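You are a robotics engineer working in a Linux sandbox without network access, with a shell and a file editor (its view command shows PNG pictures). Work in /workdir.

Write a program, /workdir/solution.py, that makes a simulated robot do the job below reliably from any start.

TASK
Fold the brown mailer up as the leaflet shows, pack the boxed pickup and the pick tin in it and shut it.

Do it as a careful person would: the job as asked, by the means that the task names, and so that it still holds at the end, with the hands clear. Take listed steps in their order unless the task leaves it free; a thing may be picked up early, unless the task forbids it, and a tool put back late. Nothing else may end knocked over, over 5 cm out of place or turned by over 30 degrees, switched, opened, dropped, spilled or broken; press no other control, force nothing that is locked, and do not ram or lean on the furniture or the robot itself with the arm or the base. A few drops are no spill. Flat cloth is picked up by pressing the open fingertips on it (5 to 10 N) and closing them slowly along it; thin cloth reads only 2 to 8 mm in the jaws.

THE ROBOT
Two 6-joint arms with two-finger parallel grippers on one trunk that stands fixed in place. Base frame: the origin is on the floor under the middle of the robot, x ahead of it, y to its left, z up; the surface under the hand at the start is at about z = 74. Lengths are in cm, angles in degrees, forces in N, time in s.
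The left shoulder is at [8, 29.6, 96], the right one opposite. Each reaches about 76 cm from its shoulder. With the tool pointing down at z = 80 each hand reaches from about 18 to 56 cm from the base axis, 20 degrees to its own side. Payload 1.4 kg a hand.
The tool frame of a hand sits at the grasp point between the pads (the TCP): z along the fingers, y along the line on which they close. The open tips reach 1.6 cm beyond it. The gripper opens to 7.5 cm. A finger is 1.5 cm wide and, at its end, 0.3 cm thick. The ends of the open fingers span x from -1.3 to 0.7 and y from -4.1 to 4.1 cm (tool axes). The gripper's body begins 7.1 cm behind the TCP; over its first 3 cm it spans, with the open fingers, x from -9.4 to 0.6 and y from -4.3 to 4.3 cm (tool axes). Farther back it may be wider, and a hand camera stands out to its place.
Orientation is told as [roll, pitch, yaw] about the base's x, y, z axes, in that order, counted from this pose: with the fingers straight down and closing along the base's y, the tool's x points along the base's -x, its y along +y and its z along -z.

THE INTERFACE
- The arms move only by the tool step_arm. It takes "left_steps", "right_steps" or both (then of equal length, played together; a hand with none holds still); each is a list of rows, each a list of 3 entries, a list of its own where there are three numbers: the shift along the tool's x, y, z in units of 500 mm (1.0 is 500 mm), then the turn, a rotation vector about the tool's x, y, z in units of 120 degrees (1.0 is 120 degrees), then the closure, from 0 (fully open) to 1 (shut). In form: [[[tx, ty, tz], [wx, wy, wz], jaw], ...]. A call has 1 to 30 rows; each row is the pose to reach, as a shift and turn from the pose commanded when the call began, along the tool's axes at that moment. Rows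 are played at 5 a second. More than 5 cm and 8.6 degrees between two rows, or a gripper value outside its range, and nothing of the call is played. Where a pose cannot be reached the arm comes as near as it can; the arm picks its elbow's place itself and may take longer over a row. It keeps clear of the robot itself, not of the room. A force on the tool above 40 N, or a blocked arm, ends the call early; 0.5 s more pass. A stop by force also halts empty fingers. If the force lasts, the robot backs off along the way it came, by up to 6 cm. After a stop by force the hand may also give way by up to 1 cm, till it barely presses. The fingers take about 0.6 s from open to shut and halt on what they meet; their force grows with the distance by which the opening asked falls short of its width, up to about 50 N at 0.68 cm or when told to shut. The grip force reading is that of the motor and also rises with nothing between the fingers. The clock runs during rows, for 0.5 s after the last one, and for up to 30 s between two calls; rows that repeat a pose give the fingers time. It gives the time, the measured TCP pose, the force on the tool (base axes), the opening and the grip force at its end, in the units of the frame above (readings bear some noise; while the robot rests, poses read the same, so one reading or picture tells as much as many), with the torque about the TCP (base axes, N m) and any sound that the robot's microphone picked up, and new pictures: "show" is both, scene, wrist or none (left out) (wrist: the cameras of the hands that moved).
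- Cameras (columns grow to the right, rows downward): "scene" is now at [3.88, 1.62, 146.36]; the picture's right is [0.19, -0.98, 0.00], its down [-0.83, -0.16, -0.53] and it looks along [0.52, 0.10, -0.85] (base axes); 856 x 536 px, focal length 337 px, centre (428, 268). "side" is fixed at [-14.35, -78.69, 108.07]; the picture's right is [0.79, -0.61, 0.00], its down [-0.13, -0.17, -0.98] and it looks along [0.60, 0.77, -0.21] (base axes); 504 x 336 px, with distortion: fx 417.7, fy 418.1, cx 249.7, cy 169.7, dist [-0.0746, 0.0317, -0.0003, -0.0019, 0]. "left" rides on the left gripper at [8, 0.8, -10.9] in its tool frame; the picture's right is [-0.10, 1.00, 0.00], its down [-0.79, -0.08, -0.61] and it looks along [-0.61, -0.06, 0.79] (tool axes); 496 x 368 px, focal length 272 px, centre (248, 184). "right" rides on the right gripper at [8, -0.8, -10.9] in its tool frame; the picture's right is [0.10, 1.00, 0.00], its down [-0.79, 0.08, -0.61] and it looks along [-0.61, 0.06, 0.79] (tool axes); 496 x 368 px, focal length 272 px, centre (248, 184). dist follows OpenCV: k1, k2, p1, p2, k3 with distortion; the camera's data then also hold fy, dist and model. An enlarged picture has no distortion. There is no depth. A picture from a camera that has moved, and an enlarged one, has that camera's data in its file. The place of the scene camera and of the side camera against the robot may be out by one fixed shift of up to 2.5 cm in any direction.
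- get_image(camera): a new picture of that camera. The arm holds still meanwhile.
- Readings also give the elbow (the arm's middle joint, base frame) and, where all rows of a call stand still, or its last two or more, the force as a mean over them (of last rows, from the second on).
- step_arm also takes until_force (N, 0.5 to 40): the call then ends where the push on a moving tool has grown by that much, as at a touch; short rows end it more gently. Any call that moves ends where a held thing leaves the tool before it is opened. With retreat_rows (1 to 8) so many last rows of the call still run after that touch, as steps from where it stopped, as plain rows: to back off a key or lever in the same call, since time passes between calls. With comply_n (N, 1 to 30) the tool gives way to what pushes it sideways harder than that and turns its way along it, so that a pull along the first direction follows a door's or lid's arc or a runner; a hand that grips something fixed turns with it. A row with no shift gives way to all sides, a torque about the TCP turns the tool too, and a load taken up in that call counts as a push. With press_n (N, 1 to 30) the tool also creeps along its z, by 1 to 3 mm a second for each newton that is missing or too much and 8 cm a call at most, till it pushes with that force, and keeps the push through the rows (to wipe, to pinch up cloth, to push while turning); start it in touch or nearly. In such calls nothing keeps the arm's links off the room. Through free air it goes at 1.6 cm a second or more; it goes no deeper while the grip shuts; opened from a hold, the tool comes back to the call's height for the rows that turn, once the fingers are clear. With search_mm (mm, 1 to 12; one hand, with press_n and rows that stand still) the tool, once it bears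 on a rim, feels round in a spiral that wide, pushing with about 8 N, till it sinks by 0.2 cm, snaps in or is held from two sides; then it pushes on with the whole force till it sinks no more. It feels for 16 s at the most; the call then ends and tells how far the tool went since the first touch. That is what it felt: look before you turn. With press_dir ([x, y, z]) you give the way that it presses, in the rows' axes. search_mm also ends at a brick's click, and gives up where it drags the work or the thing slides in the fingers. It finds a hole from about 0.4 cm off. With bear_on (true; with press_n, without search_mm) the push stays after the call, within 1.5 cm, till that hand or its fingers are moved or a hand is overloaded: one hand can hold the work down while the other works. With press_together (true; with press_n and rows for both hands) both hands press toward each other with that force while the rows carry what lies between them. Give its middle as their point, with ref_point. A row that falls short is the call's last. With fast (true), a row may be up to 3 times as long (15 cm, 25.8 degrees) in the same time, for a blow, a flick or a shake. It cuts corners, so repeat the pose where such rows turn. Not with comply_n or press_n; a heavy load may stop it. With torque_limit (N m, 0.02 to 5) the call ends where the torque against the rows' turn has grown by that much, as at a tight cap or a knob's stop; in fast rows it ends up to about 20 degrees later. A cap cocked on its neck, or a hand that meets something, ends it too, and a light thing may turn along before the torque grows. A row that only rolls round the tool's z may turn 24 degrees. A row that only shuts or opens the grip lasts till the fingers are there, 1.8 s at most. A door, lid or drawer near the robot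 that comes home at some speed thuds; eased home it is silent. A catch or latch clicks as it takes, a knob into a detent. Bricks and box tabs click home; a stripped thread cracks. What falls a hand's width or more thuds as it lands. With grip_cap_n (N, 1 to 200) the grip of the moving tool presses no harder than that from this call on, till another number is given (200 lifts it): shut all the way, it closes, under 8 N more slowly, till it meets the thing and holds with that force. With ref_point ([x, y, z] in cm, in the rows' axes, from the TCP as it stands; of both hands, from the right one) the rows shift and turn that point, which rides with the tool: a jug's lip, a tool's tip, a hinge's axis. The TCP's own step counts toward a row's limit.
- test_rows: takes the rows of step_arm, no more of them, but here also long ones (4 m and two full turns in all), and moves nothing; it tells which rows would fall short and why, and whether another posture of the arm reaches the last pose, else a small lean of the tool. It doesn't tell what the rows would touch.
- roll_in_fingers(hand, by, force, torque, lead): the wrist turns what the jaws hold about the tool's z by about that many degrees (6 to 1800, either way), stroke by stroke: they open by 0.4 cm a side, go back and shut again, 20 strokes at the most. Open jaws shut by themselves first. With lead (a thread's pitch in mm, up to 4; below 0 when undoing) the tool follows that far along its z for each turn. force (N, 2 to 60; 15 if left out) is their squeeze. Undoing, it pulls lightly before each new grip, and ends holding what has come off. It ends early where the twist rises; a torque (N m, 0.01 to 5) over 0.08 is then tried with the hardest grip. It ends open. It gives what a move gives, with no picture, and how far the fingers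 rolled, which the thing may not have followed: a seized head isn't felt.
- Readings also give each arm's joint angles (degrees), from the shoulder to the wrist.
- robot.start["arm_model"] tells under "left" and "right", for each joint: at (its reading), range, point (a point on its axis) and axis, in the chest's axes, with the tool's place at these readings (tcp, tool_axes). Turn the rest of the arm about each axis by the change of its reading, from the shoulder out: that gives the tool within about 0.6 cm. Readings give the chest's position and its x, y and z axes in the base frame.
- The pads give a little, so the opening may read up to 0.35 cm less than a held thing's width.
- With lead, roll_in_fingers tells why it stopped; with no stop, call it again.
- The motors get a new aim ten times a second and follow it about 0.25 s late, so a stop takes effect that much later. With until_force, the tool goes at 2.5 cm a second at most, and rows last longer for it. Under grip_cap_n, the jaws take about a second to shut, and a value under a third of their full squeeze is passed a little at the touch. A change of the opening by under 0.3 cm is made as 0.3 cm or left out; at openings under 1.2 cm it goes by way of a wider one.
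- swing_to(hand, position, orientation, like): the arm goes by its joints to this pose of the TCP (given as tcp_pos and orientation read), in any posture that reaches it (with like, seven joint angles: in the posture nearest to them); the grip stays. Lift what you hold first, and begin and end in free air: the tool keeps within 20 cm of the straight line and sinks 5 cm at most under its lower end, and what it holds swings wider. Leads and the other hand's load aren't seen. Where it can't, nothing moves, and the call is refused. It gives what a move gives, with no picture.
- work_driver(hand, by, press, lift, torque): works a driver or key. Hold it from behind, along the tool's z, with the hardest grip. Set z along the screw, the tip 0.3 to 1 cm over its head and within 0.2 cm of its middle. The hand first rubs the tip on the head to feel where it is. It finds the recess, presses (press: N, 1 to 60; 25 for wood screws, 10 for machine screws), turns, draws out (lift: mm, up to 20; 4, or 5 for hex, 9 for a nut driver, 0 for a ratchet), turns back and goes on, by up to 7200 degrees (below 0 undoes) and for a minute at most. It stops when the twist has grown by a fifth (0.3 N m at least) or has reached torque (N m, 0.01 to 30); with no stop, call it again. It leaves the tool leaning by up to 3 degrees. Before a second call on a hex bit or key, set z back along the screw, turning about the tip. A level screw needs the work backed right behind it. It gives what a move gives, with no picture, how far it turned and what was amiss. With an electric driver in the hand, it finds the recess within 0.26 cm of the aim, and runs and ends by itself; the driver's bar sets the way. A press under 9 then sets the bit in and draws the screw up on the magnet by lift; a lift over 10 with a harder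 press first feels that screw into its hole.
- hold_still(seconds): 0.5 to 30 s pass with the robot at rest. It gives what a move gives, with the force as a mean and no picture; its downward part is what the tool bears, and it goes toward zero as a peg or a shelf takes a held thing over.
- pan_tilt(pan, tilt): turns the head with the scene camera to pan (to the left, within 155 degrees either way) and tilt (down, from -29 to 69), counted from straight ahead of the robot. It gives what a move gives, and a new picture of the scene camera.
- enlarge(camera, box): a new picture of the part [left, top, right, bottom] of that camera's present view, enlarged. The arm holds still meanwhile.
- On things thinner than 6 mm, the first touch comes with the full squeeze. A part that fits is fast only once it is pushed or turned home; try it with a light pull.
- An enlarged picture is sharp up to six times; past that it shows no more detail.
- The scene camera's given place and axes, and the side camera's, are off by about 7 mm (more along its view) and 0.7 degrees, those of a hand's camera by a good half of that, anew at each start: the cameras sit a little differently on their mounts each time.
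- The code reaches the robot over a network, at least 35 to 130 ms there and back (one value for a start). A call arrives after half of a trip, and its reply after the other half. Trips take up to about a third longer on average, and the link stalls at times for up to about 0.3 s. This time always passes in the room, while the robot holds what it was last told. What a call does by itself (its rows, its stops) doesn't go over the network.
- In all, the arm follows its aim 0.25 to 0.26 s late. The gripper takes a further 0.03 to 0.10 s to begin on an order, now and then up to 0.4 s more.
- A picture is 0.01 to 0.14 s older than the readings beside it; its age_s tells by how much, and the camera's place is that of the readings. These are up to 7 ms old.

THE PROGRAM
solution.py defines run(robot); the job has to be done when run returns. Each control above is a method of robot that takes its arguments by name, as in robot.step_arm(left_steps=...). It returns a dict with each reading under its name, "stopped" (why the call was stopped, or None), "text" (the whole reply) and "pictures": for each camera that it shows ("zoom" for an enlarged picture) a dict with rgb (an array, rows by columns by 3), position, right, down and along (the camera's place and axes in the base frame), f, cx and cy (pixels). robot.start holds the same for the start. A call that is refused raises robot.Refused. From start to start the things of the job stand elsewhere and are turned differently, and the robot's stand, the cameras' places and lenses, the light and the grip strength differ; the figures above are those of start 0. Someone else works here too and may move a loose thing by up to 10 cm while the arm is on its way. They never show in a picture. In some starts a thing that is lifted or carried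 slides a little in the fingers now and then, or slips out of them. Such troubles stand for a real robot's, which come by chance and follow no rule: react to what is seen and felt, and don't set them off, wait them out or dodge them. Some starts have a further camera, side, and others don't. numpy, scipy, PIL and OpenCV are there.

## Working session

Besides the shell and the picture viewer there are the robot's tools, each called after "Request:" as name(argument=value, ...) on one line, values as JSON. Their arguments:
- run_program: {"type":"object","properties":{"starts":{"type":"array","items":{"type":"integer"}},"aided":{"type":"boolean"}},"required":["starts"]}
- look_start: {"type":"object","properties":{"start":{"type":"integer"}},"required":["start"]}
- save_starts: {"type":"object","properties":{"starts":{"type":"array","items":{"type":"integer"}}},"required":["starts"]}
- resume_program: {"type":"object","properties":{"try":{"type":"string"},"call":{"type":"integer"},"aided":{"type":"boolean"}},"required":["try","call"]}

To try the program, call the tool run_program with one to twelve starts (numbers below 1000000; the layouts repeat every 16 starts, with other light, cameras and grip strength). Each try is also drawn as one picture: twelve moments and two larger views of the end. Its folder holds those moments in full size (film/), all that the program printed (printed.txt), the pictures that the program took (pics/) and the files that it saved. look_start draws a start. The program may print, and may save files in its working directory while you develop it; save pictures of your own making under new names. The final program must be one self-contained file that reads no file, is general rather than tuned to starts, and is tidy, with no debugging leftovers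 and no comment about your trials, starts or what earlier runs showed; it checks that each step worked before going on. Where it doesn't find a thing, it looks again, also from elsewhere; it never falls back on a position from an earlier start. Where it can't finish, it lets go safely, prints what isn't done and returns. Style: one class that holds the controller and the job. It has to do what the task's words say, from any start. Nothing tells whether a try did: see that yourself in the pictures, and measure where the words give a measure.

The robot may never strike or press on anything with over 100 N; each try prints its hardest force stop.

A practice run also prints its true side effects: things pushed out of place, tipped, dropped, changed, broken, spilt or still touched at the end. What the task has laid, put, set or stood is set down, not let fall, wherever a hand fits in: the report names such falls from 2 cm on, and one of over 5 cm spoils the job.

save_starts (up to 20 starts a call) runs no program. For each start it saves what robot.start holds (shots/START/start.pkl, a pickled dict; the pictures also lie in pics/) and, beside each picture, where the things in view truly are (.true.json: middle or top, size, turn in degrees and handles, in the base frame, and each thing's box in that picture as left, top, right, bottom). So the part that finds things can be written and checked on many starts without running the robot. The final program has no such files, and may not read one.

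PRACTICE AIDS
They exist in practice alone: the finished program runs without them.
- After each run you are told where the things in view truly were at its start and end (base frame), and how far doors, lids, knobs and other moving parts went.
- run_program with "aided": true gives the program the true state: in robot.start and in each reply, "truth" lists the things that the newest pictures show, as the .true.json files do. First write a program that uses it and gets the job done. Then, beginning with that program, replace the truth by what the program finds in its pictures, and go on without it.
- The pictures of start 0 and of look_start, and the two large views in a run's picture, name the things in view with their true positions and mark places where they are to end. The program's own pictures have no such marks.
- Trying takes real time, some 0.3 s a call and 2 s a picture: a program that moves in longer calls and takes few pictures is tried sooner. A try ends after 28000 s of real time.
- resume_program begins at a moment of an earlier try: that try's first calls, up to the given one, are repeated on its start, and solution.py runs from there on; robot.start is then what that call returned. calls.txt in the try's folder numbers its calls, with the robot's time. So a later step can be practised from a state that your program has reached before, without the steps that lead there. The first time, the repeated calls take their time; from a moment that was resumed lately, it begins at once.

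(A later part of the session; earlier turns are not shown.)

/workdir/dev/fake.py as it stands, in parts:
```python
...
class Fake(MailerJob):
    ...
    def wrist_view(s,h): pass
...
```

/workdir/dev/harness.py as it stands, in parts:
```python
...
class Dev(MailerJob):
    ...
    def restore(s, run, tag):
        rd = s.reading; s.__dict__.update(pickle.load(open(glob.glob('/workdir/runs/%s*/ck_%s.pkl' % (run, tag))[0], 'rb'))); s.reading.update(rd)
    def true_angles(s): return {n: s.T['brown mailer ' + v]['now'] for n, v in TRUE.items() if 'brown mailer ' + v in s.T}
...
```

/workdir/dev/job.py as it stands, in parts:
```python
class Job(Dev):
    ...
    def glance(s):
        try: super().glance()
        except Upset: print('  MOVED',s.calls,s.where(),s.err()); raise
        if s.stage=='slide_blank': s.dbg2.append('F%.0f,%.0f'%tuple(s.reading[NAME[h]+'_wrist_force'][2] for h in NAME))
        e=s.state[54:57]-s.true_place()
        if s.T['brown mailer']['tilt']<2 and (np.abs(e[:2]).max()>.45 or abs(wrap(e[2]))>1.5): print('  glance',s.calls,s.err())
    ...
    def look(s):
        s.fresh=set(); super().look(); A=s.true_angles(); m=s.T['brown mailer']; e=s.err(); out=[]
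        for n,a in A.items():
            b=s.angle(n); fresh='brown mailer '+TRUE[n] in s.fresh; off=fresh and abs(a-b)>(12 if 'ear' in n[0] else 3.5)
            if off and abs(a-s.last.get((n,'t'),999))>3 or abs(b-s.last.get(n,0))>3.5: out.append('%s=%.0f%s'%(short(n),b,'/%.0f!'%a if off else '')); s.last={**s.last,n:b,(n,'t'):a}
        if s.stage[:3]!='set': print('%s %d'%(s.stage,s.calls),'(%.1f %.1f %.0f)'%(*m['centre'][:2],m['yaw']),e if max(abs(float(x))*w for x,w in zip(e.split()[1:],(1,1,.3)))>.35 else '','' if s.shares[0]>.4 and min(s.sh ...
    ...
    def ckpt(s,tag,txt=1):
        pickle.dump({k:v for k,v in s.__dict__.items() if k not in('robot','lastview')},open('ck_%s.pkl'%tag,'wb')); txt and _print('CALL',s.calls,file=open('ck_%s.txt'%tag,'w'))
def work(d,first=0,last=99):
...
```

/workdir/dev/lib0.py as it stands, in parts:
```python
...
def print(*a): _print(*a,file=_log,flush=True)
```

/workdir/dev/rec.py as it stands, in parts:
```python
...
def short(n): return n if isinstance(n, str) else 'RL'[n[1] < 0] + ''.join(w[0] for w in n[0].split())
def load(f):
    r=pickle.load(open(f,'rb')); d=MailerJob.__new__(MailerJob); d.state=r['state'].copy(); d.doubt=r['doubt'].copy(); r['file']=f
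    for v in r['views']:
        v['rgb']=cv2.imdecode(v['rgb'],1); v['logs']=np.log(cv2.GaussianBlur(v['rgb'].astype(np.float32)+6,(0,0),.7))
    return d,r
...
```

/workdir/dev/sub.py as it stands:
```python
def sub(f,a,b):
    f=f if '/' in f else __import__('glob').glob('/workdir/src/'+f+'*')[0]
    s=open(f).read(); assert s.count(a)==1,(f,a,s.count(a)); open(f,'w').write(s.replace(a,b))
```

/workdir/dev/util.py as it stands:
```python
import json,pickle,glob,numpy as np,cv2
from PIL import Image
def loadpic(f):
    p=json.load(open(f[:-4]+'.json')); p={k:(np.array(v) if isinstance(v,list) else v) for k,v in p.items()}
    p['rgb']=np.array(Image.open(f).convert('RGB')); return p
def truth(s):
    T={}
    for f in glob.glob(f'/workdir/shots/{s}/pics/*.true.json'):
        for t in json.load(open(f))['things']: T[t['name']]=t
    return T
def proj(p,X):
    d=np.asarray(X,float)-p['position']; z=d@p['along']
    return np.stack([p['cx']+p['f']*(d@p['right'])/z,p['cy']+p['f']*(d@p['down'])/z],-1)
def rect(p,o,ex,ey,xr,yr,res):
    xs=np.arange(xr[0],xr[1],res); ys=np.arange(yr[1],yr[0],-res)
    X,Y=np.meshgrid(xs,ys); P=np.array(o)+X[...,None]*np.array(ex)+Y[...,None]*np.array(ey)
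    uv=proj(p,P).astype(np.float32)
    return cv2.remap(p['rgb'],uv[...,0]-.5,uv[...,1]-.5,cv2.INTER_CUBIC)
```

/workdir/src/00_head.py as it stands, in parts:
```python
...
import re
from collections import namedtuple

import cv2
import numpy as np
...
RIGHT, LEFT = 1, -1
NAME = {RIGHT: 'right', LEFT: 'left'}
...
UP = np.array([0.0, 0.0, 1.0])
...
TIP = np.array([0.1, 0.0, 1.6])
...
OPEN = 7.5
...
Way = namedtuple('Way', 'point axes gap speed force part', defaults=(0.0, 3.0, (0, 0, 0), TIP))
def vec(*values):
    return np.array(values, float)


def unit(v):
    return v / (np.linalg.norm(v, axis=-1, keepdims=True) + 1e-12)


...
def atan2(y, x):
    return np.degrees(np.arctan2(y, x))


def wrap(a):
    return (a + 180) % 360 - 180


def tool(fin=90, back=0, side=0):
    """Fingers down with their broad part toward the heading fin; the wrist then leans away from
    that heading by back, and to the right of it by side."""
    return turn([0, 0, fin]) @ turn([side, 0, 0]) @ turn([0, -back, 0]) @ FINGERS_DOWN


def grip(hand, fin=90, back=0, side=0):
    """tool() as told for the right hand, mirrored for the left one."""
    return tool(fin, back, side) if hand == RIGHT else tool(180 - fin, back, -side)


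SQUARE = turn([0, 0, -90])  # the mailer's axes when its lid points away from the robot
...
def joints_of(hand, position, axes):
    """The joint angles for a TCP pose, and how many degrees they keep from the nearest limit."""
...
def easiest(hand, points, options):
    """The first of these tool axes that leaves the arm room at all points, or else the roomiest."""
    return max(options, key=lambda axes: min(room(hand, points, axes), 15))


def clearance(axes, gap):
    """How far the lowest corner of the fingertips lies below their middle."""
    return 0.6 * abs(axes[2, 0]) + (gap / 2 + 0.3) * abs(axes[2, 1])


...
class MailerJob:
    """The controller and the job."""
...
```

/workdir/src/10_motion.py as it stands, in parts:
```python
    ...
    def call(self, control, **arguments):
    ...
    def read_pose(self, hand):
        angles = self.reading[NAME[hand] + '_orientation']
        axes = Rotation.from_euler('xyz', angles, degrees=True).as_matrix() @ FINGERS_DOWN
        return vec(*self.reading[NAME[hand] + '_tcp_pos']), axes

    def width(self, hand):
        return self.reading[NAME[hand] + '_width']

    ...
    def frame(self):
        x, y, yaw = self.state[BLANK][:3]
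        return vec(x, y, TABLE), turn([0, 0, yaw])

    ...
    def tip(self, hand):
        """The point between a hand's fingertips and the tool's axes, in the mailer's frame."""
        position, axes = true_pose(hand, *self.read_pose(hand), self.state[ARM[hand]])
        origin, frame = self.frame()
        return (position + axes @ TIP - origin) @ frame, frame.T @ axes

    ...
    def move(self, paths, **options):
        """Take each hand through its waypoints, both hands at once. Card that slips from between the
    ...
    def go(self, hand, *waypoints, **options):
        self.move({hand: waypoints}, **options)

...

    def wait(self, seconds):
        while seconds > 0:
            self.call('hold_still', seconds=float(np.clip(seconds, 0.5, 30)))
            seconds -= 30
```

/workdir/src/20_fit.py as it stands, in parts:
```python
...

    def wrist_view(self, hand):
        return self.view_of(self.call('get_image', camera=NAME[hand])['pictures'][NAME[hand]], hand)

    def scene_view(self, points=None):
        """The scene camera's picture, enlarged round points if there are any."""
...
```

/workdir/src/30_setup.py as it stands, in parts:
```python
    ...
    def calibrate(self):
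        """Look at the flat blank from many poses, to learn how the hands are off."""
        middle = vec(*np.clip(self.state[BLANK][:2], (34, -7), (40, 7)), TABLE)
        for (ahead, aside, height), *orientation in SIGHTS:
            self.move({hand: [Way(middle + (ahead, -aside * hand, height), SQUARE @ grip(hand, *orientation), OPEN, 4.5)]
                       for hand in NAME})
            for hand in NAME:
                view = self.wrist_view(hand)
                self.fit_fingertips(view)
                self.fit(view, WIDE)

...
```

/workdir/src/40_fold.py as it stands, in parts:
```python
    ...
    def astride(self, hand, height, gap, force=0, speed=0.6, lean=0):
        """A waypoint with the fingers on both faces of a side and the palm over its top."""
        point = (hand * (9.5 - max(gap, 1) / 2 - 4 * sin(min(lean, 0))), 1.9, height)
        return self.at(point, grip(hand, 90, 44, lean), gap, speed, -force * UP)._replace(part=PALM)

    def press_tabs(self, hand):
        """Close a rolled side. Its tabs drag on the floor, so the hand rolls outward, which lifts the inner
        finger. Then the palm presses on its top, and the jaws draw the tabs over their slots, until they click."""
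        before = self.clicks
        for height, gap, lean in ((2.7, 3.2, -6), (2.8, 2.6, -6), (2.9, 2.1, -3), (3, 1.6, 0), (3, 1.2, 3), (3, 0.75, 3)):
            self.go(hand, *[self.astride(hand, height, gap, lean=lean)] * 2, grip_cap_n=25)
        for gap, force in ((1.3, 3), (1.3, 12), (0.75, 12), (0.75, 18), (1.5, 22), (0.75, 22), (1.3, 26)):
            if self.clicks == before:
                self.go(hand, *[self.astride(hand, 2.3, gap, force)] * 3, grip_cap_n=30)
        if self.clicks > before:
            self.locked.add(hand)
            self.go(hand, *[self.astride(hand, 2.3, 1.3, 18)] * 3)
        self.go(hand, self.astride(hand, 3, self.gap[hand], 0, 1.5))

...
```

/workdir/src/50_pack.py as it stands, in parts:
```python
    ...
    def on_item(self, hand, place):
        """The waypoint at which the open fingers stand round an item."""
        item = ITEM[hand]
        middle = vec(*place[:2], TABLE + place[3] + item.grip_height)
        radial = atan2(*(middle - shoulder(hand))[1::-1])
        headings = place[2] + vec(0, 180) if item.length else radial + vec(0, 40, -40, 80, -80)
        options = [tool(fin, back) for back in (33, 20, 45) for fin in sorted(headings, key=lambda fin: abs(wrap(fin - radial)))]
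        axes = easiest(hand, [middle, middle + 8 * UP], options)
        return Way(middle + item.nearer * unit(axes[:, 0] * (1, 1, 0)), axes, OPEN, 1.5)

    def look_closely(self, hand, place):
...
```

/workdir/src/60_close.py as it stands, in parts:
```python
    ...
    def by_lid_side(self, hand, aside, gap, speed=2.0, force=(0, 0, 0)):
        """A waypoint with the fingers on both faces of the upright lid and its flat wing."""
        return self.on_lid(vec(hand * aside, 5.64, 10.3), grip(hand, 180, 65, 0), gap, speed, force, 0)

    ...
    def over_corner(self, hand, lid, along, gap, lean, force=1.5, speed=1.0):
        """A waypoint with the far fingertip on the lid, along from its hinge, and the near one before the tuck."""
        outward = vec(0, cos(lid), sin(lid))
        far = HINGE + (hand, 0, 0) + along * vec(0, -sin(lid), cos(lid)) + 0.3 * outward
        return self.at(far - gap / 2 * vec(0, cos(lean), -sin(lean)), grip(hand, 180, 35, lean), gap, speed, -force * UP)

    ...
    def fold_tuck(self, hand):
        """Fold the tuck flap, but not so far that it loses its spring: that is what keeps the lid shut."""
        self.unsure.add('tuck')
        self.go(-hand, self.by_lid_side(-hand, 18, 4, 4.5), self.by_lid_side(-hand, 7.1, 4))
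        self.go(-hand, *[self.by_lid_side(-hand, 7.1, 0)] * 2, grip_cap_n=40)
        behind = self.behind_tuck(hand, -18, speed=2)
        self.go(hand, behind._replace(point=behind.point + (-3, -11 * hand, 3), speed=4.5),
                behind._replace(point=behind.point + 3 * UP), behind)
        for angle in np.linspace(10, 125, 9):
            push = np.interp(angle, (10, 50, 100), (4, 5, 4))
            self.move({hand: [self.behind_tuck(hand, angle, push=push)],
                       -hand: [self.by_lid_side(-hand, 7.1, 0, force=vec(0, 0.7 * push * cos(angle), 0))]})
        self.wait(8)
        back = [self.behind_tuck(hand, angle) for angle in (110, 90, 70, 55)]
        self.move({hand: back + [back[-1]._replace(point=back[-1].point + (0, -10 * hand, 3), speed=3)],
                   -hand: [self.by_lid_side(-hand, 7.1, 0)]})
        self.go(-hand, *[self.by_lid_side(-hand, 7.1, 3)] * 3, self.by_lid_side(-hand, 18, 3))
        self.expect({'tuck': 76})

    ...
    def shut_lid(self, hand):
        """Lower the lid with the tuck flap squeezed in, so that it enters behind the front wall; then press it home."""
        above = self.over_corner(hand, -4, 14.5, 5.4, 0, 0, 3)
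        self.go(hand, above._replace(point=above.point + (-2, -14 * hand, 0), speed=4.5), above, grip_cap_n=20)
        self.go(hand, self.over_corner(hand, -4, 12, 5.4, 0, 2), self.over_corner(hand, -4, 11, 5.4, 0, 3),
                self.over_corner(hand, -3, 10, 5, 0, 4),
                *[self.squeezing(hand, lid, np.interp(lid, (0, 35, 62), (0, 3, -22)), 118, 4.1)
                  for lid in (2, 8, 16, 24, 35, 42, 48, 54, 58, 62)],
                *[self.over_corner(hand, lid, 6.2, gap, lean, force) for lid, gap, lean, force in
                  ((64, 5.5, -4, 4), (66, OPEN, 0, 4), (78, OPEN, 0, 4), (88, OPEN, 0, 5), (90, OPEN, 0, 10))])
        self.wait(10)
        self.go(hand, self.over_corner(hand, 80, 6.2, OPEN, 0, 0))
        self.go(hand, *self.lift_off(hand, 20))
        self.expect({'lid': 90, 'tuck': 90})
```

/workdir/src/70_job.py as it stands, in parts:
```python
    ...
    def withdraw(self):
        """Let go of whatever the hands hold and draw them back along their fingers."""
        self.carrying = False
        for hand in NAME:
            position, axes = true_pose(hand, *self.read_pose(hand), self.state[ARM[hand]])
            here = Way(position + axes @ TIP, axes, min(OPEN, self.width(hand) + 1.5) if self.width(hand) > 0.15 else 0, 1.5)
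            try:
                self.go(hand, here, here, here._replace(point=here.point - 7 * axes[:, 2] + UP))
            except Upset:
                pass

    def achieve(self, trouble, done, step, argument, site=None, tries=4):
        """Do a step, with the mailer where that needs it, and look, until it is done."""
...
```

```bash
cd /workdir; cat dev/sub.py; cat > /tmp/e.py <<'E'
exec(open('/workdir/dev/sub.py').read())
sub('10','''    def wait(self, seconds):
        while seconds > 0:
            self.call('hold_still', seconds=float(np.clip(seconds, 0.5, 30)))
            seconds -= 30
''','''    def wait(self, seconds):
        self.call('hold_still', seconds=seconds)

    def settle(self, hand):
        """Wait until a hand has stopped swinging on its soft wrist."""
        for _ in range(8):
            before = self.read_pose(hand)[0]
            self.wait(0.5)
            if np.linalg.norm(self.read_pose(hand)[0] - before) < 0.04:
                break
''')
sub('20','''    def wrist_view(self, hand):
''','''    def wrist_view(self, hand):
        self.settle(hand)
''')
sub('50','''        options = [tool(fin, back) for back in (33, 20, 45) for fin in sorted(headings, key=lambda fin: abs(wrap(fin - radial)))]
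        axes = easiest(hand, [middle, middle + 8 * UP], options)
        return Way(middle + item.nearer * unit(axes[:, 0] * (1, 1, 0)), axes, OPEN, 1.5)
''','''        headings = sorted(headings, key=lambda fin: abs(wrap(fin - radial)))
        options = [tool(fin, back, side) for side in (0, 7, -7, 14, -14) for back in (33, 20, 45) for fin in headings]
        axes = easiest(hand, [middle, middle + 8 * UP], options)
        higher = max(0, clearance(axes, OPEN) + 0.2 - item.grip_height)
        return Way(middle + higher * UP + item.nearer * unit(np.cross(axes[:, 1], -UP)), axes, OPEN, 1.5)
''')
E
python3 /tmp/e.py; cat > /tmp/s6.py <<'E'
exec(open('/workdir/dev/rec.py').read())
d=MailerJob.__new__(MailerJob)
A=tool(30,33,0); print(unit(A[:,0]*(1,1,0))*10,unit(np.cross(A[:,1],-UP))*10)
for p in ((60.8,30.8,137),(59,22.6,-107),(65.3,23.8,-104),(54.3,31.9,-128),(51.4,21.4,15),(40,35,90),(66,30,0),(30,20,60)):
    w=d.on_item(LEFT,vec(*p,0)); q,s=joints_of(LEFT,w.point-w.axes@TIP,w.axes); print(p,w.point,q,'%.0f'%s,'side %.0f'%np.degrees(np.arcsin(w.axes[2,1])),'back %.0f'%atan2(-w.axes[2,0],-w.axes[2,2]))
for p in ((31.5,-38.5,0),(60,-30,0),(68,-30,0),(26,-20,0)):
    w=d.on_item(RIGHT,vec(*p,0)); q,s=joints_of(RIGHT,w.point-w.axes@TIP,w.axes); print(p,w.point,q,'%.0f'%s,'side %.0f'%np.degrees(np.arcsin(w.axes[2,1])),'back %.0f'%atan2(-w.axes[2,0],-w.axes[2,2]))
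E
python3 /tmp/s6.py
```

```text
def sub(f,a,b):
    f=f if '/' in f else __import__('glob').glob('/workdir/src/'+f+'*')[0]
    s=open(f).read(); assert s.count(a)==1,(f,a,s.count(a)); open(f,'w').write(s.replace(a,b))
[-8.7 -5.  -0. ] [-8.7 -5.   0. ]
(60.8, 30.8, 137) [60.4 31.1 75.2] [  6.2  57.6 114.3 157.   24.3  44.1] 45 side 0 back 33
(59, 22.6, -107) [58.9 22.1 75.2] [-15.1  63.5 107.7 171.8 -32.7 -87.7] 30 side -7 back 33
(65.3, 23.8, -104) [65.2 23.3 75.5] [-12.3  76.9  94.9 165.  -32.6 -88.1] 6 side -14 back 33
(54.3, 31.9, -128) [54.  31.5 75.2] [ -4.4  46.2 124.7 160.2 -27.  -51.6] 61 side 0 back 33
(51.4, 21.4, 15) [50.9 21.3 75.2] [-14.9  38.2 133.5 150.6 -15.7 -25.7] 66 side 0 back 33
(40, 35, 90) [40.  34.5 75.2] [ -2.9  33.1 134.9 181.9 -33.  -93.5] 25 side 0 back 33
(66, 30, 0) [65.5 30.  75.2] [  0.   63.3 110.3 147.   -0.    0. ] 35 side 0 back 33
(30, 20, 60) [29.8 19.6 75.2] [-37.5  21.4 143.5 184.8 -32.7 -98.9] 19 side 0 back 33
(31.5, -38.5, 0) [ 31.5 -38.5  74.5] [ -8.2  13.8 153.3 157.5  24.8  45.3] 22 side 0 back 33
(60, -30, 0) [ 60.  -30.   74.5] [  0.   51.6 123.4 147.   -0.    0. ] 60 side 0 back 33
(68, -30, 0) [ 68.  -30.   74.6] [  0.   61.5 120.2 135.   -0.    0. ] 47 side 0 back 45
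(26, -20, 0) [ 26.  -20.   74.5] [ 10.5  16.8 149.  183.9 -32.8 -97.2] 21 side 0 back 33
```

```bash
cd /workdir; cat dev/tops.py; cat > dev/ends.py <<'E'
exec(open('/workdir/dev/rec.py').read())
import os
for run in sorted(glob.glob('/workdir/runs/%s'%sys.argv[1])):
    fs=sorted(glob.glob(run+'/rec_*.pkl'),key=os.path.getmtime)
    if not fs: continue
    r=pickle.load(open(fs[-1],'rb')); print(run[14:].ljust(12),' '.join('%s=%.0f'%(short(n),a) for n,a in r['angles'].items()))
E
python3 dev/ends.py '11[12]*'; python3 dev/ends.py '10[5-9]*'; cat dev/b
```

```text
import sys; sys.path.insert(0,'dev')
from util import *
ims=[]
for s in range(16):
    p=loadpic(f'shots/{s}/pics/000_scene.png'); T=truth(s)
    im=np.ascontiguousarray(rect(p,[0,0,74],[0,-1,0],[1,0,0],(-70,70),(0,95),.35))
    px=lambda x,y:(int((70-y)/.35),int((95-x)/.35))
    for x in (15,56): cv2.line(im,px(x,70),px(x,-70),(0,255,255),1)
    for y in (30,-30): cv2.circle(im,px(6,y),int(52/.35),(0,160,0),1)
    for n,t in T.items():
        if n in('boxed pickup','pick tin','brown mailer') or 'leaf' in n: cv2.circle(im,px(*t['centre'][:2]),3,(255,0,255),-1)
    cv2.putText(im,str(s),(5,20),0,.7,(0,255,0),2); ims.append(im)
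    print(s,{n:(t['centre'],t['yaw']) for n,t in T.items() if n.count(' ')<2 or 'leaf' in n})
Image.fromarray(np.vstack([np.hstack(ims[i*4:i*4+4]) for i in range(4)])).save('/tmp/a.png')
111_start1   front=89 back=91 lid=91 tuck=88 Rfe=90 Rbe=90 Rw=98 Ro=90 Rt=90 Ri=90 Lfe=90 Lbe=90 Lw=98 Lo=90 Lt=89 Li=90
111_start10  front=89 back=91 lid=91 tuck=88 Rfe=90 Rbe=90 Rw=98 Ro=90 Rt=84 Ri=96 Lfe=90 Lbe=90 Lw=103 Lo=90 Lt=88 Li=91
111_start5   front=89 back=91 lid=91 tuck=88 Rfe=90 Rbe=90 Rw=92 Ro=90 Rt=88 Ri=92 Lfe=90 Lbe=90 Lw=103 Lo=90 Lt=88 Li=92
111_start9   front=89 back=91 lid=91 tuck=88 Rfe=90 Rbe=90 Rw=95 Ro=90 Rt=89 Ri=90 Lfe=90 Lbe=90 Lw=100 Lo=90 Lt=88 Li=92
112_start18  front=89 back=91 lid=91 tuck=89 Rfe=90 Rbe=90 Rw=91 Ro=90 Rt=88 Ri=92 Lfe=90 Lbe=90 Lw=103 Lo=90 Lt=90 Li=89
112_start20  front=89 back=91 lid=91 tuck=88 Rfe=90 Rbe=90 Rw=95 Ro=90 Rt=89 Ri=90 Lfe=90 Lbe=90 Lw=101 Lo=90 Lt=88 Li=92
112_start22  front=0 back=-0 lid=-0 tuck=-0 Rfe=-0 Rbe=0 Rw=0 Ro=-0 Rt=0 Ri=0 Lfe=-0 Lbe=0 Lw=0 Lo=-0 Lt=0 Li=0
112_start29  front=89 back=91 lid=91 tuck=88 Rfe=90 Rbe=90 Rw=98 Ro=90 Rt=86 Ri=93 Lfe=90 Lbe=90 Lw=103 Lo=90 Lt=85 Li=94
112_start30  front=89 back=91 lid=91 tuck=88 Rfe=90 Rbe=90 Rw=97 Ro=90 Rt=81 Ri=99 Lfe=90 Lbe=90 Lw=103 Lo=90 Lt=87 Li=92
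112_start31  front=89 back=91 lid=91 tuck=88 Rfe=90 Rbe=90 Rw=100 Ro=90 Rt=90 Ri=90 Lfe=90 Lbe=90 Lw=96 Lo=90 Lt=83 Li=96
105_start1   front=0 back=-0 lid=-0 tuck=-0 Rfe=-0 Rbe=-0 Rw=-0 Ro=-0 Rt=-0 Ri=-0 Lfe=-0 Lbe=0 Lw=0 Lo=-0 Lt=0 Li=0
105_start12  front=89 back=91 lid=91 tuck=88 Rfe=90 Rbe=90 Rw=92 Ro=90 Rt=88 Ri=91 Lfe=90 Lbe=90 Lw=101 Lo=90 Lt=89 Li=90
105_start6   front=89 back=91 lid=91 tuck=88 Rfe=90 Rbe=90 Rw=96 Ro=90 Rt=84 Ri=95 Lfe=90 Lbe=90 Lw=102 Lo=90 Lt=82 Li=97
105_start7   front=89 back=91 lid=91 tuck=88 Rfe=90 Rbe=90 Rw=100 Ro=90 Rt=88 Ri=91 Lfe=90 Lbe=90 Lw=97 Lo=90 Lt=89 Li=90
106_start1   front=88 back=88 lid=0 tuck=-0 Rfe=92 Rbe=90 Rw=-0 Ro=-0 Rt=4 Ri=22 Lfe=90 Lbe=90 Lw=-2 Lo=90 Lt=90 Li=90
106_start10  front=89 back=89 lid=3 tuck=60 Rfe=90 Rbe=90 Rw=-2 Ro=90 Rt=85 Ri=94 Lfe=90 Lbe=90 Lw=-2 Lo=90 Lt=86 Li=94
106_start11  front=89 back=91 lid=91 tuck=88 Rfe=90 Rbe=90 Rw=97 Ro=90 Rt=87 Ri=93 Lfe=90 Lbe=90 Lw=100 Lo=90 Lt=85 Li=94
106_start14  front=89 back=89 lid=2 tuck=63 Rfe=90 Rbe=90 Rw=-2 Ro=90 Rt=88 Ri=91 Lfe=90 Lbe=90 Lw=-1 Lo=90 Lt=89 Li=90
106_start15  front=89 back=89 lid=3 tuck=63 Rfe=90 Rbe=90 Rw=-4 Ro=90 Rt=89 Ri=91 Lfe=90 Lbe=90 Lw=-3 Lo=90 Lt=89 Li=91
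106_start9   front=1 back=78 lid=2 tuck=0 Rfe=1 Rbe=-20 Rw=-2 Ro=0 Rt=0 Ri=-0 Lfe=1 Lbe=-26 Lw=-1 Lo=0 Lt=-0 Li=0
107_start14  front=89 back=90 lid=2 tuck=62 Rfe=90 Rbe=90 Rw=-2 Ro=90 Rt=89 Ri=91 Lfe=90 Lbe=90 Lw=-1 Lo=90 Lt=89 Li=90
108_start14  front=89 back=90 lid=2 tuck=81 Rfe=90 Rbe=90 Rw=-2 Ro=90 Rt=89 Ri=91 Lfe=90 Lbe=90 Lw=-0 Lo=90 Lt=89 Li=90
109_start1   front=88 back=88 lid=0 tuck=-0 Rfe=92 Rbe=90 Rw=-0 Ro=0 Rt=2 Ri=12 Lfe=90 Lbe=90 Lw=-2 Lo=90 Lt=90 Li=90
#!/bin/bash
# brief logs: only unusual lines
cd /workdir; for x in $(ls -d runs/* | sort -t/ -k2 -n | tail -${1:-1}); do echo "== $x"; python3 - $x <<'P'
import sys,re
seen={}
for l in open(sys.argv[1]+'/log.txt'):
    l=l.rstrip(); w=l.split()[0] if l.split() else ''
    if w in('miss','edge') or 'click, click' in l: continue
    if w=='pried' and int(l.split('/')[-1])>=8: continue
    seen[w]=seen.get(w,0)+1
    normal=re.match(r'(slide_|raise_|crease_|straighten|splay|fold_ears|fold_side|pack|fold_wing)',w)
    if normal and seen[w]<=(9 if w.startswith('slide') else 2 if w.startswith('raise_front') else 1) and 'TILT' not in l and 'err' not in l: continue
    print(l[:200])
P
cat $x/printed.txt; done
```

```bash
cd /workdir; grep -n "plan\|fold_side\|heard" runs/112_start30/log.txt | cut -c1-160; cat runs/112_start30/ck_10.txt runs/112_start30/ck_11.txt;  grep -n "plan\|fold_side\|heard" runs/112_start31/log.txt | cut -c1-160; cat runs/112_start31/ck_10.txt runs/112_start31/ck_11.txt
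```

```text
2:plan 1 1:32.5,0 2:39.5,0
20:  heard 343 press_tabs:1147  click, click
21:fold_sideR 352 (39.0 0.6 -89)    front=88 back=89 Ro=90 Rt=86/81! Ri=94/99!
23:  heard 379 press_tabs:1147  click, click
24:fold_sideL 388 (38.8 0.2 -88)    Lo=90 Lt=86 Li=94
CALL 308
CALL 352
2:plan -1 1:32.5,-6 2:39.5,0
28:  heard 441 press_tabs:1147  click, click
29:fold_sideL 450 (39.4 -1.2 -92)    front=87 back=89 Lo=90 Lt=86 Li=94
31:  heard 476 press_tabs:1147  click, click
32:fold_sideR 485 (39.4 -0.5 -90)    Ro=90 Rt=86/90! Ri=94/90!
CALL 405
CALL 450
```

```bash
cd /workdir; cat > dev/r.py <<'E'
class J2(Job):
    def press_tabs(s,hand):
        before=s.clicks
        def sh(t):
            s.fresh=set(); s.scene_view(s.frame()[0]+vec([-12,-22,0],[22,22,0],[0,0,16])); a=s.true_angles(); print(t,'w',s.width(hand),'F',vec(*s.reading[NAME[hand]+'_wrist_force']).round(),s.tip(hand)[0].round(1),*['%.1f'%a[p,hand] for p in('outer','top','inner')])
        for height, gap, lean in ((2.7, 3.2, -6), (2.8, 2.6, -6), (2.9, 2.1, -3), (3, 1.6, 0), (3, 1.2, 3), (3, 0.75, 3)):
            s.go(hand, *[s.astride(hand, height, gap, lean=lean)] * 2, grip_cap_n=25)
        for gap, force in ((1.3, 3), (1.3, 12), (0.75, 12), (0.75, 18), (1.5, 22), (0.75, 22), (1.3, 26)):
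            if s.clicks == before:
                s.go(hand, *[s.astride(hand, 2.3, gap, force)] * 3, grip_cap_n=30); sh((gap,force))
        s.locked.add(hand)
        for gap,force in ((1.3,18),(1.3,0),(1.8,18),(1.8,24),(1.8,0),(1.8,28),(1.8,0)):
            s.go(hand, *[s.astride(hand, 2.3 if force else 3, gap, force)] * 3); sh((gap,force))
        s.go(hand, s.astride(hand, 3, s.gap[hand], 0, 1.5))
def run(robot):
    d=J2(robot); d.restore('112_start30','10'); d.give_up=1; work(d,10,10)
E
dev/mk r
```

```text
(no output)
```

Request:
resume_program(try="112_start30", call=308, aided=true)

```text
start 30: the program ran to its end; ended at 704 s after 67 calls; force stops 0; side effects: none; picture: runs/115_start30/film.png
truly, at the start (base frame, cm): brown mailer middle [41.6, 1.7, 74.1], turned -106.0 degrees; boxed pickup middle [41.5, 41.3, 75.3], turned 51.0 degrees; brown mailer inside top [42.0, 1.6, 74.3], turned -106.0 degrees; pick tin middle [48.2, -34.8, 74.8], turned 138.0 degrees; brown mailer right front ear middle [29.8, -6.9, 74.1], turned to -0.0 degrees (shut 90.0, open 0.0); brown mailer right wall top middle [37.0, -14.2, 74.1], turned to 0.0 degrees (shut 90.0, open 0.0); brown mailer right outer wall middle [38.1, -10.6, 74.1], turned to -0.0 degrees (shut 90.0, open 0.0); brown mailer right inner wall middle [36.0, -17.8, 74.1], turned to 0.0 degrees (shut 90.0, open 0.0); brown mailer left front ear middle [36.2, 15.2, 74.1], turned to -0.0 degrees (shut 90.0, open 0.0); brown mailer front wall middle [32.9, 4.2, 74.1], turned to 0.0 degrees (shut 90.0, open 0.0); brown mailer right back ear middle [47.0, -11.9, 74.1], turned to 0.0 degrees (shut 90.0, open 0.0); brown mailer left outer wall middle [45.2, 14.0, 74.1],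 turned to -0.0 degrees (shut 90.0, open 0.0); brown mailer left wall top middle [46.2, 17.6, 74.1], turned to 0.0 degrees (shut 90.0, open 0.0); brown mailer left inner wall middle [47.2, 21.2, 74.1], turned to 0.0 degrees (shut 90.0, open 0.0); brown mailer back wall middle [50.4, -0.8, 74.1], turned to -0.0 degrees (shut 90.0, open 0.0); brown mailer right lid wing middle [55.9, -13.7, 74.1], turned to 0.0 degrees (shut 90.0, open 0.0)
truly, at the end (base frame, cm): brown mailer middle [39.0, 0.6, 74.1], turned -89.0 degrees; boxed pickup middle [43.6, 45.3, 75.3], turned 20.0 degrees; brown mailer inside top [39.4, 0.6, 74.3], turned -89.0 degrees; pick tin middle [41.7, -42.2, 74.8], turned 124.0 degrees; brown mailer left inner wall middle [38.6, 20.9, 74.2], turned to 0.2 degrees (shut 90.0, open 0.0); brown mailer left lid wing middle [44.7, 11.5, 86.5], turned to -0.9 degrees (shut 90.0, open 0.0); brown mailer right lid wing middle [45.2, -10.0, 86.5], turned to -2.2 degrees (shut 90.0, open 0.0); brown mailer left wall top middle [38.7, 17.2, 74.2], turned to -0.2 degrees (shut 90.0, open 0.0); brown mailer right wall top middle [39.2, -8.4, 81.0], turned to 90.5 degrees (shut 90.0, open 0.0); brown mailer left outer wall middle [38.8, 13.4, 74.2], turned to 0.0 degrees (shut 90.0, open 0.0); brown mailer right outer wall middle [39.2, -8.7, 77.6], turned to 89.6 degrees (shut 90.0, open 0.0); brown mailer left front ear middle [35.6, 9.4, 77.5], turned to 93.5 degrees (shut 90.0, open 0.0); brown mailer right front ear middle [36.0, -8.4, 77.5], turned to 89.5 degrees (shut 90.0, open 0.0); brown mailer right inner wall middle [39.2, -8.0, 77.6], turned to 88.9 degrees (shut 90.0, open 0.0); brown mailer left back ear middle [42.1, 9.7, 77.5], turned to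 89.8 degrees (shut 90.0, open 0.0); brown mailer right back ear middle [42.4, -8.3, 77.5], turned to 89.5 degrees (shut 90.0, open 0.0)
truly, parts that move: brown mailer right front ear turns from 90 (shut) to 0 (open) degrees: -0 at the start, -68.4 to 154.3 on the way, 89.5 at the end; brown mailer right wall top turns from 90 (shut) to 0 (open) degrees: 0 at the start, 0 to 99.5 on the way, 90.5 at the end; brown mailer right outer wall turns from 90 (shut) to 0 (open) degrees: -0 at the start, -0 to 90.4 on the way, 89.6 at the end; brown mailer right inner wall turns from 90 (shut) to 0 (open) degrees: 0 at the start, -0.1 to 108.7 on the way, 88.9 at the end; brown mailer left front ear turns from 90 (shut) to 0 (open) degrees: -0 at the start, -68.4 to 158.7 on the way, 93.5 at the end; brown mailer front wall turns from 90 (shut) to 0 (open) degrees: 0 at the start, 0 to 158.1 on the way, 88.2 at the end; brown mailer right back ear turns from 90 (shut) to 0 (open) degrees: 0 at the start, -55.7 to 161.3 on the way, 89.5 at the end; brown mailer left outer wall turns from 90 (shut) to 0 (open) degrees: -0 at the start, -0.7 to 2.9 on the way, 0 at the end
```

```bash
cd /workdir; dev/l 1
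```

```text
== runs/115_start30
  pried Ri 15/13
(1.3, 3) w 1.27 F [-2. -1.  1.] [8.8 1.7 2. ] 89.8 69.5 107.3
(1.3, 12) w 1.27 F [-0.  1. 14.] [8.9 1.7 1.9] 89.7 69.7 107.1
(0.75, 12) w 0.89 F [-1. -0. 14.] [9.1 1.7 1.9] 90.0 72.7 107.5
(0.75, 18) w 0.87 F [ 0.  1. 14.] [9.1 1.6 1.8] 89.9 73.1 107.0
  heard 350 press_tabs:1815  click, click
(1.5, 22) w 1.45 F [ 3.  2. 13.] [8.9 1.3 1.6] 89.6 83.7 95.6
(1.3, 18) w 1.45 F [ 3.  1. 10.] [8.9 1.4 1.7] 89.6 84.6 94.8
(1.3, 0) w 1.19 F [ 1.  1. -1.] [8.9 1.9 2.7] 89.6 84.6 94.8
(1.8, 18) w 1.8 F [-5. -1. 20.] [9.2 0.9 1.4] 90.3 90.7 89.6
(1.8, 24) w 1.8 F [-4. -1. 26.] [9.3 0.8 1.3] 90.3 90.7 89.6
(1.8, 0) w 1.78 F [-0. -0. -1.] [8.6 1.8 2.9] 89.6 90.0 89.4
(1.8, 28) w 1.81 F [-6. -1. 29.] [9.7 0.3 0.8] 90.4 91.4 89.0
(1.8, 0) w 1.78 F [ 1.  0. -0.] [8.6 1.7 2.8] 89.6 90.5 88.9
fold_sideR 375 (39.0 0.6 -89)    front=88 back=89 Ro=90 Rt=86/90! Ri=94/89!
```

```bash
cd /workdir; cat > /tmp/e.py <<'E'
exec(open('/workdir/dev/sub.py').read())
sub('40','''            self.go(hand, *[self.astride(hand, 2.3, 1.3, 18)] * 3)
''','''            self.go(hand, *[self.astride(hand, 3, 1.8)] * 3, *[self.astride(hand, 2.3, 1.8, 18)] * 4)
''')
sub('30','''            self.move({hand: [Way(middle + (ahead, -aside * hand, height), SQUARE @ grip(hand, *orientation), OPEN, 4.5)]
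                       for hand in NAME})
''','''            with suppress(Upset):
                self.move({hand: [Way(middle + (ahead, -aside * hand, height), SQUARE @ grip(hand, *orientation), OPEN, 4.5)]
                           for hand in NAME})
''')
sub('00','''from collections import namedtuple
''','''from collections import namedtuple
from contextlib import suppress
''')
sub('70','''            try:
                self.go(hand, here, here, here._replace(point=here.point - 7 * axes[:, 2] + UP))
            except Upset:
                pass
''','''            with suppress(Upset):
                self.go(hand, here, here, here._replace(point=here.point - 7 * axes[:, 2] + UP))
''')
sub('60','''above, grip_cap_n=20)
''','''above, grip_cap_n=20)
        self.glance()
''')
sub('60','''        self.go(-hand, self.by_lid_side(-hand, 18, 4, 4.5), self.by_lid_side(-hand, 7.1, 4))
''','''        self.go(-hand, self.by_lid_side(-hand, 18, 4, 4.5))
        self.glance()
        self.go(-hand, self.by_lid_side(-hand, 7.1, 4))
''')
E
python3 /tmp/e.py; cat runs/112_start31/ck_17.txt; cat > dev/r.py <<'E'
class J2(Job):
    n=0
    def squeezing(s,hand,lid,lean,tuck=118,radius=3.5):
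        return super().squeezing(hand,lid,lean,tuck if s.n else 80,radius) if s.n else s.over_corner(hand,lid,8,OPEN,0,4)
def run(robot):
    d=J2(robot); d.restore('112_start31','17'); d.side=1
    d.shut_lid(1); d.look(); print(d.true_angles()); d.ckpt('bad')
E
dev/mk r
```

```text
CALL 576
```

Request:
resume_program(try="112_start31", call=576, aided=true)

```text
start 31: the program ran to its end; ended at 1100 s after 15 calls; force stops 0; side effects: none; picture: runs/116_start31/film.png
truly, at the start (base frame, cm): brown mailer middle [36.2, -11.0, 74.1], turned 11.0 degrees; boxed pickup middle [54.3, 31.9, 75.3], turned -128.0 degrees; brown mailer inside top [36.2, -10.6, 74.3], turned 11.0 degrees; pick tin middle [38.4, -35.0, 74.8], turned 35.0 degrees; brown mailer front wall middle [37.9, -19.9, 74.1], turned to 0.0 degrees (shut 90.0, open 0.0); brown mailer left front ear middle [26.6, -21.9, 74.1], turned to -0.0 degrees (shut 90.0, open 0.0); brown mailer right front ear middle [49.2, -17.6, 74.1], turned to -0.0 degrees (shut 90.0, open 0.0); brown mailer left outer wall middle [23.7, -13.4, 74.1], turned to -0.0 degrees (shut 90.0, open 0.0); brown mailer left wall top middle [20.0, -14.1, 74.1], turned to -0.0 degrees (shut 90.0, open 0.0); brown mailer right outer wall middle [48.8, -8.6, 74.1], turned to -0.0 degrees (shut 90.0, open 0.0); brown mailer left inner wall middle [16.3, -14.8, 74.1], turned to -0.0 degrees (shut 90.0, open 0.0); brown mailer back wall middle [34.5, -2.0, 74.1], turned to -0.0 degrees (shut 90.0, open 0.0); brown mailer right wall top middle [52.5, -7.8, 74.1], turned to 0.0 degrees (shut 90.0, open 0.0); brown mailer left back ear middle [23.3, -4.3, 74.1], turned to 0.0 degrees (shut 90.0, open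 0.0); brown mailer right inner wall middle [56.2, -7.2, 74.1], turned to 0.0 degrees (shut 90.0, open 0.0); brown mailer right back ear middle [45.9, 0.0, 74.1], turned to 0.0 degrees (shut 90.0, open 0.0)
truly, at the end (base frame, cm): brown mailer middle [35.0, -2.1, 74.1], turned -81.0 degrees; boxed pickup middle [35.5, 1.6, 75.6], turned -172.0 degrees; brown mailer inside top [35.4, -2.0, 74.3], turned -81.0 degrees; pick tin middle [38.4, -5.1, 75.1], turned 50.0 degrees; brown mailer right lid wing middle [37.4, -9.6, 85.0], turned to 100.0 degrees (shut 90.0, open 0.0); brown mailer right wall top middle [36.4, -11.0, 81.1], turned to 87.3 degrees (shut 90.0, open 0.0); brown mailer left lid wing middle [35.1, 5.9, 85.0], turned to 96.3 degrees (shut 90.0, open 0.0); brown mailer right outer wall middle [36.4, -11.3, 77.6], turned to 89.6 degrees (shut 90.0, open 0.0); brown mailer right front ear middle [33.3, -11.5, 77.5], turned to 89.5 degrees (shut 90.0, open 0.0); brown mailer right inner wall middle [36.3, -10.6, 77.7], turned to 92.1 degrees (shut 90.0, open 0.0); brown mailer left wall top middle [33.7, 6.8, 81.1], turned to 83.1 degrees (shut 90.0, open 0.0); brown mailer right back ear middle [39.5, -10.5, 77.5], turned to 89.5 degrees (shut 90.0, open 0.0); brown mailer left back ear middle [36.8, 7.3, 77.5], turned to 89.5 degrees (shut 90.0, open 0.0); brown mailer left outer wall middle [33.6, 7.2, 77.6], turned to 89.6 degrees (shut 90.0, open 0.0); brown mailer left inner wall middle [33.7, 6.5, 77.7], turned to 96.2 degrees (shut 90.0, open 0.0); brown mailer left front ear middle [30.6, 6.3, 77.5], turned to 89.5 degrees (shut 90.0, open 0.0)
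truly, parts that move: brown mailer front wall turns from 90 (shut) to 0 (open) degrees: 0 at the start, 0 to 156 on the way, 89.2 at the end; brown mailer left front ear turns from 90 (shut) to 0 (open) degrees: -0 at the start, -61.7 to 156.4 on the way, 89.5 at the end; brown mailer right front ear turns from 90 (shut) to 0 (open) degrees: -0 at the start, -61.7 to 160.2 on the way, 89.5 at the end; brown mailer left outer wall turns from 90 (shut) to 0 (open) degrees: -0 at the start, -0.1 to 90.4 on the way, 89.6 at the end; brown mailer left wall top turns from 90 (shut) to 0 (open) degrees: -0 at the start, -0 to 99.2 on the way, 83.1 at the end; brown mailer right outer wall turns from 90 (shut) to 0 (open) degrees: -0 at the start, -0.6 to 90.4 on the way, 89.6 at the end; brown mailer left inner wall turns from 90 (shut) to 0 (open) degrees: -0 at the start, -0 to 104.5 on the way, 96.2 at the end; brown mailer back wall turns from 90 (shut) to 0 (open) degrees: -0 at the start, -0.3 to 154.9 on the way, 88.2 at the end
```

```bash
cd /workdir; dev/l 1; ls runs/116*/pics | tail -8; cat runs/116*/ck_bad.txt
```

```text
== runs/116_start31
fold_wingL 591 (35.0 -2.1 -81)  fit [0.8 0.4 0. ]  back=82 lid=35 tuck=114
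{'front': 89.2, 'back': 88.2, 'lid': 12.3, 'tuck': 42.4, ('front ear', 1): 89.5, ('back ear', 1): 89.5, ('wing', 1): 100.0, ('outer', 1): 89.6, ('top', 1): 87.3, ('inner', 1): 92.1, ('front ear', -1): 89.5, ('back ear', 
645_right.json
645_right.png
647_left.json
647_left.png
648_zoom.json
648_zoom.png
649_zoom.json
649_zoom.png
CALL 591
```

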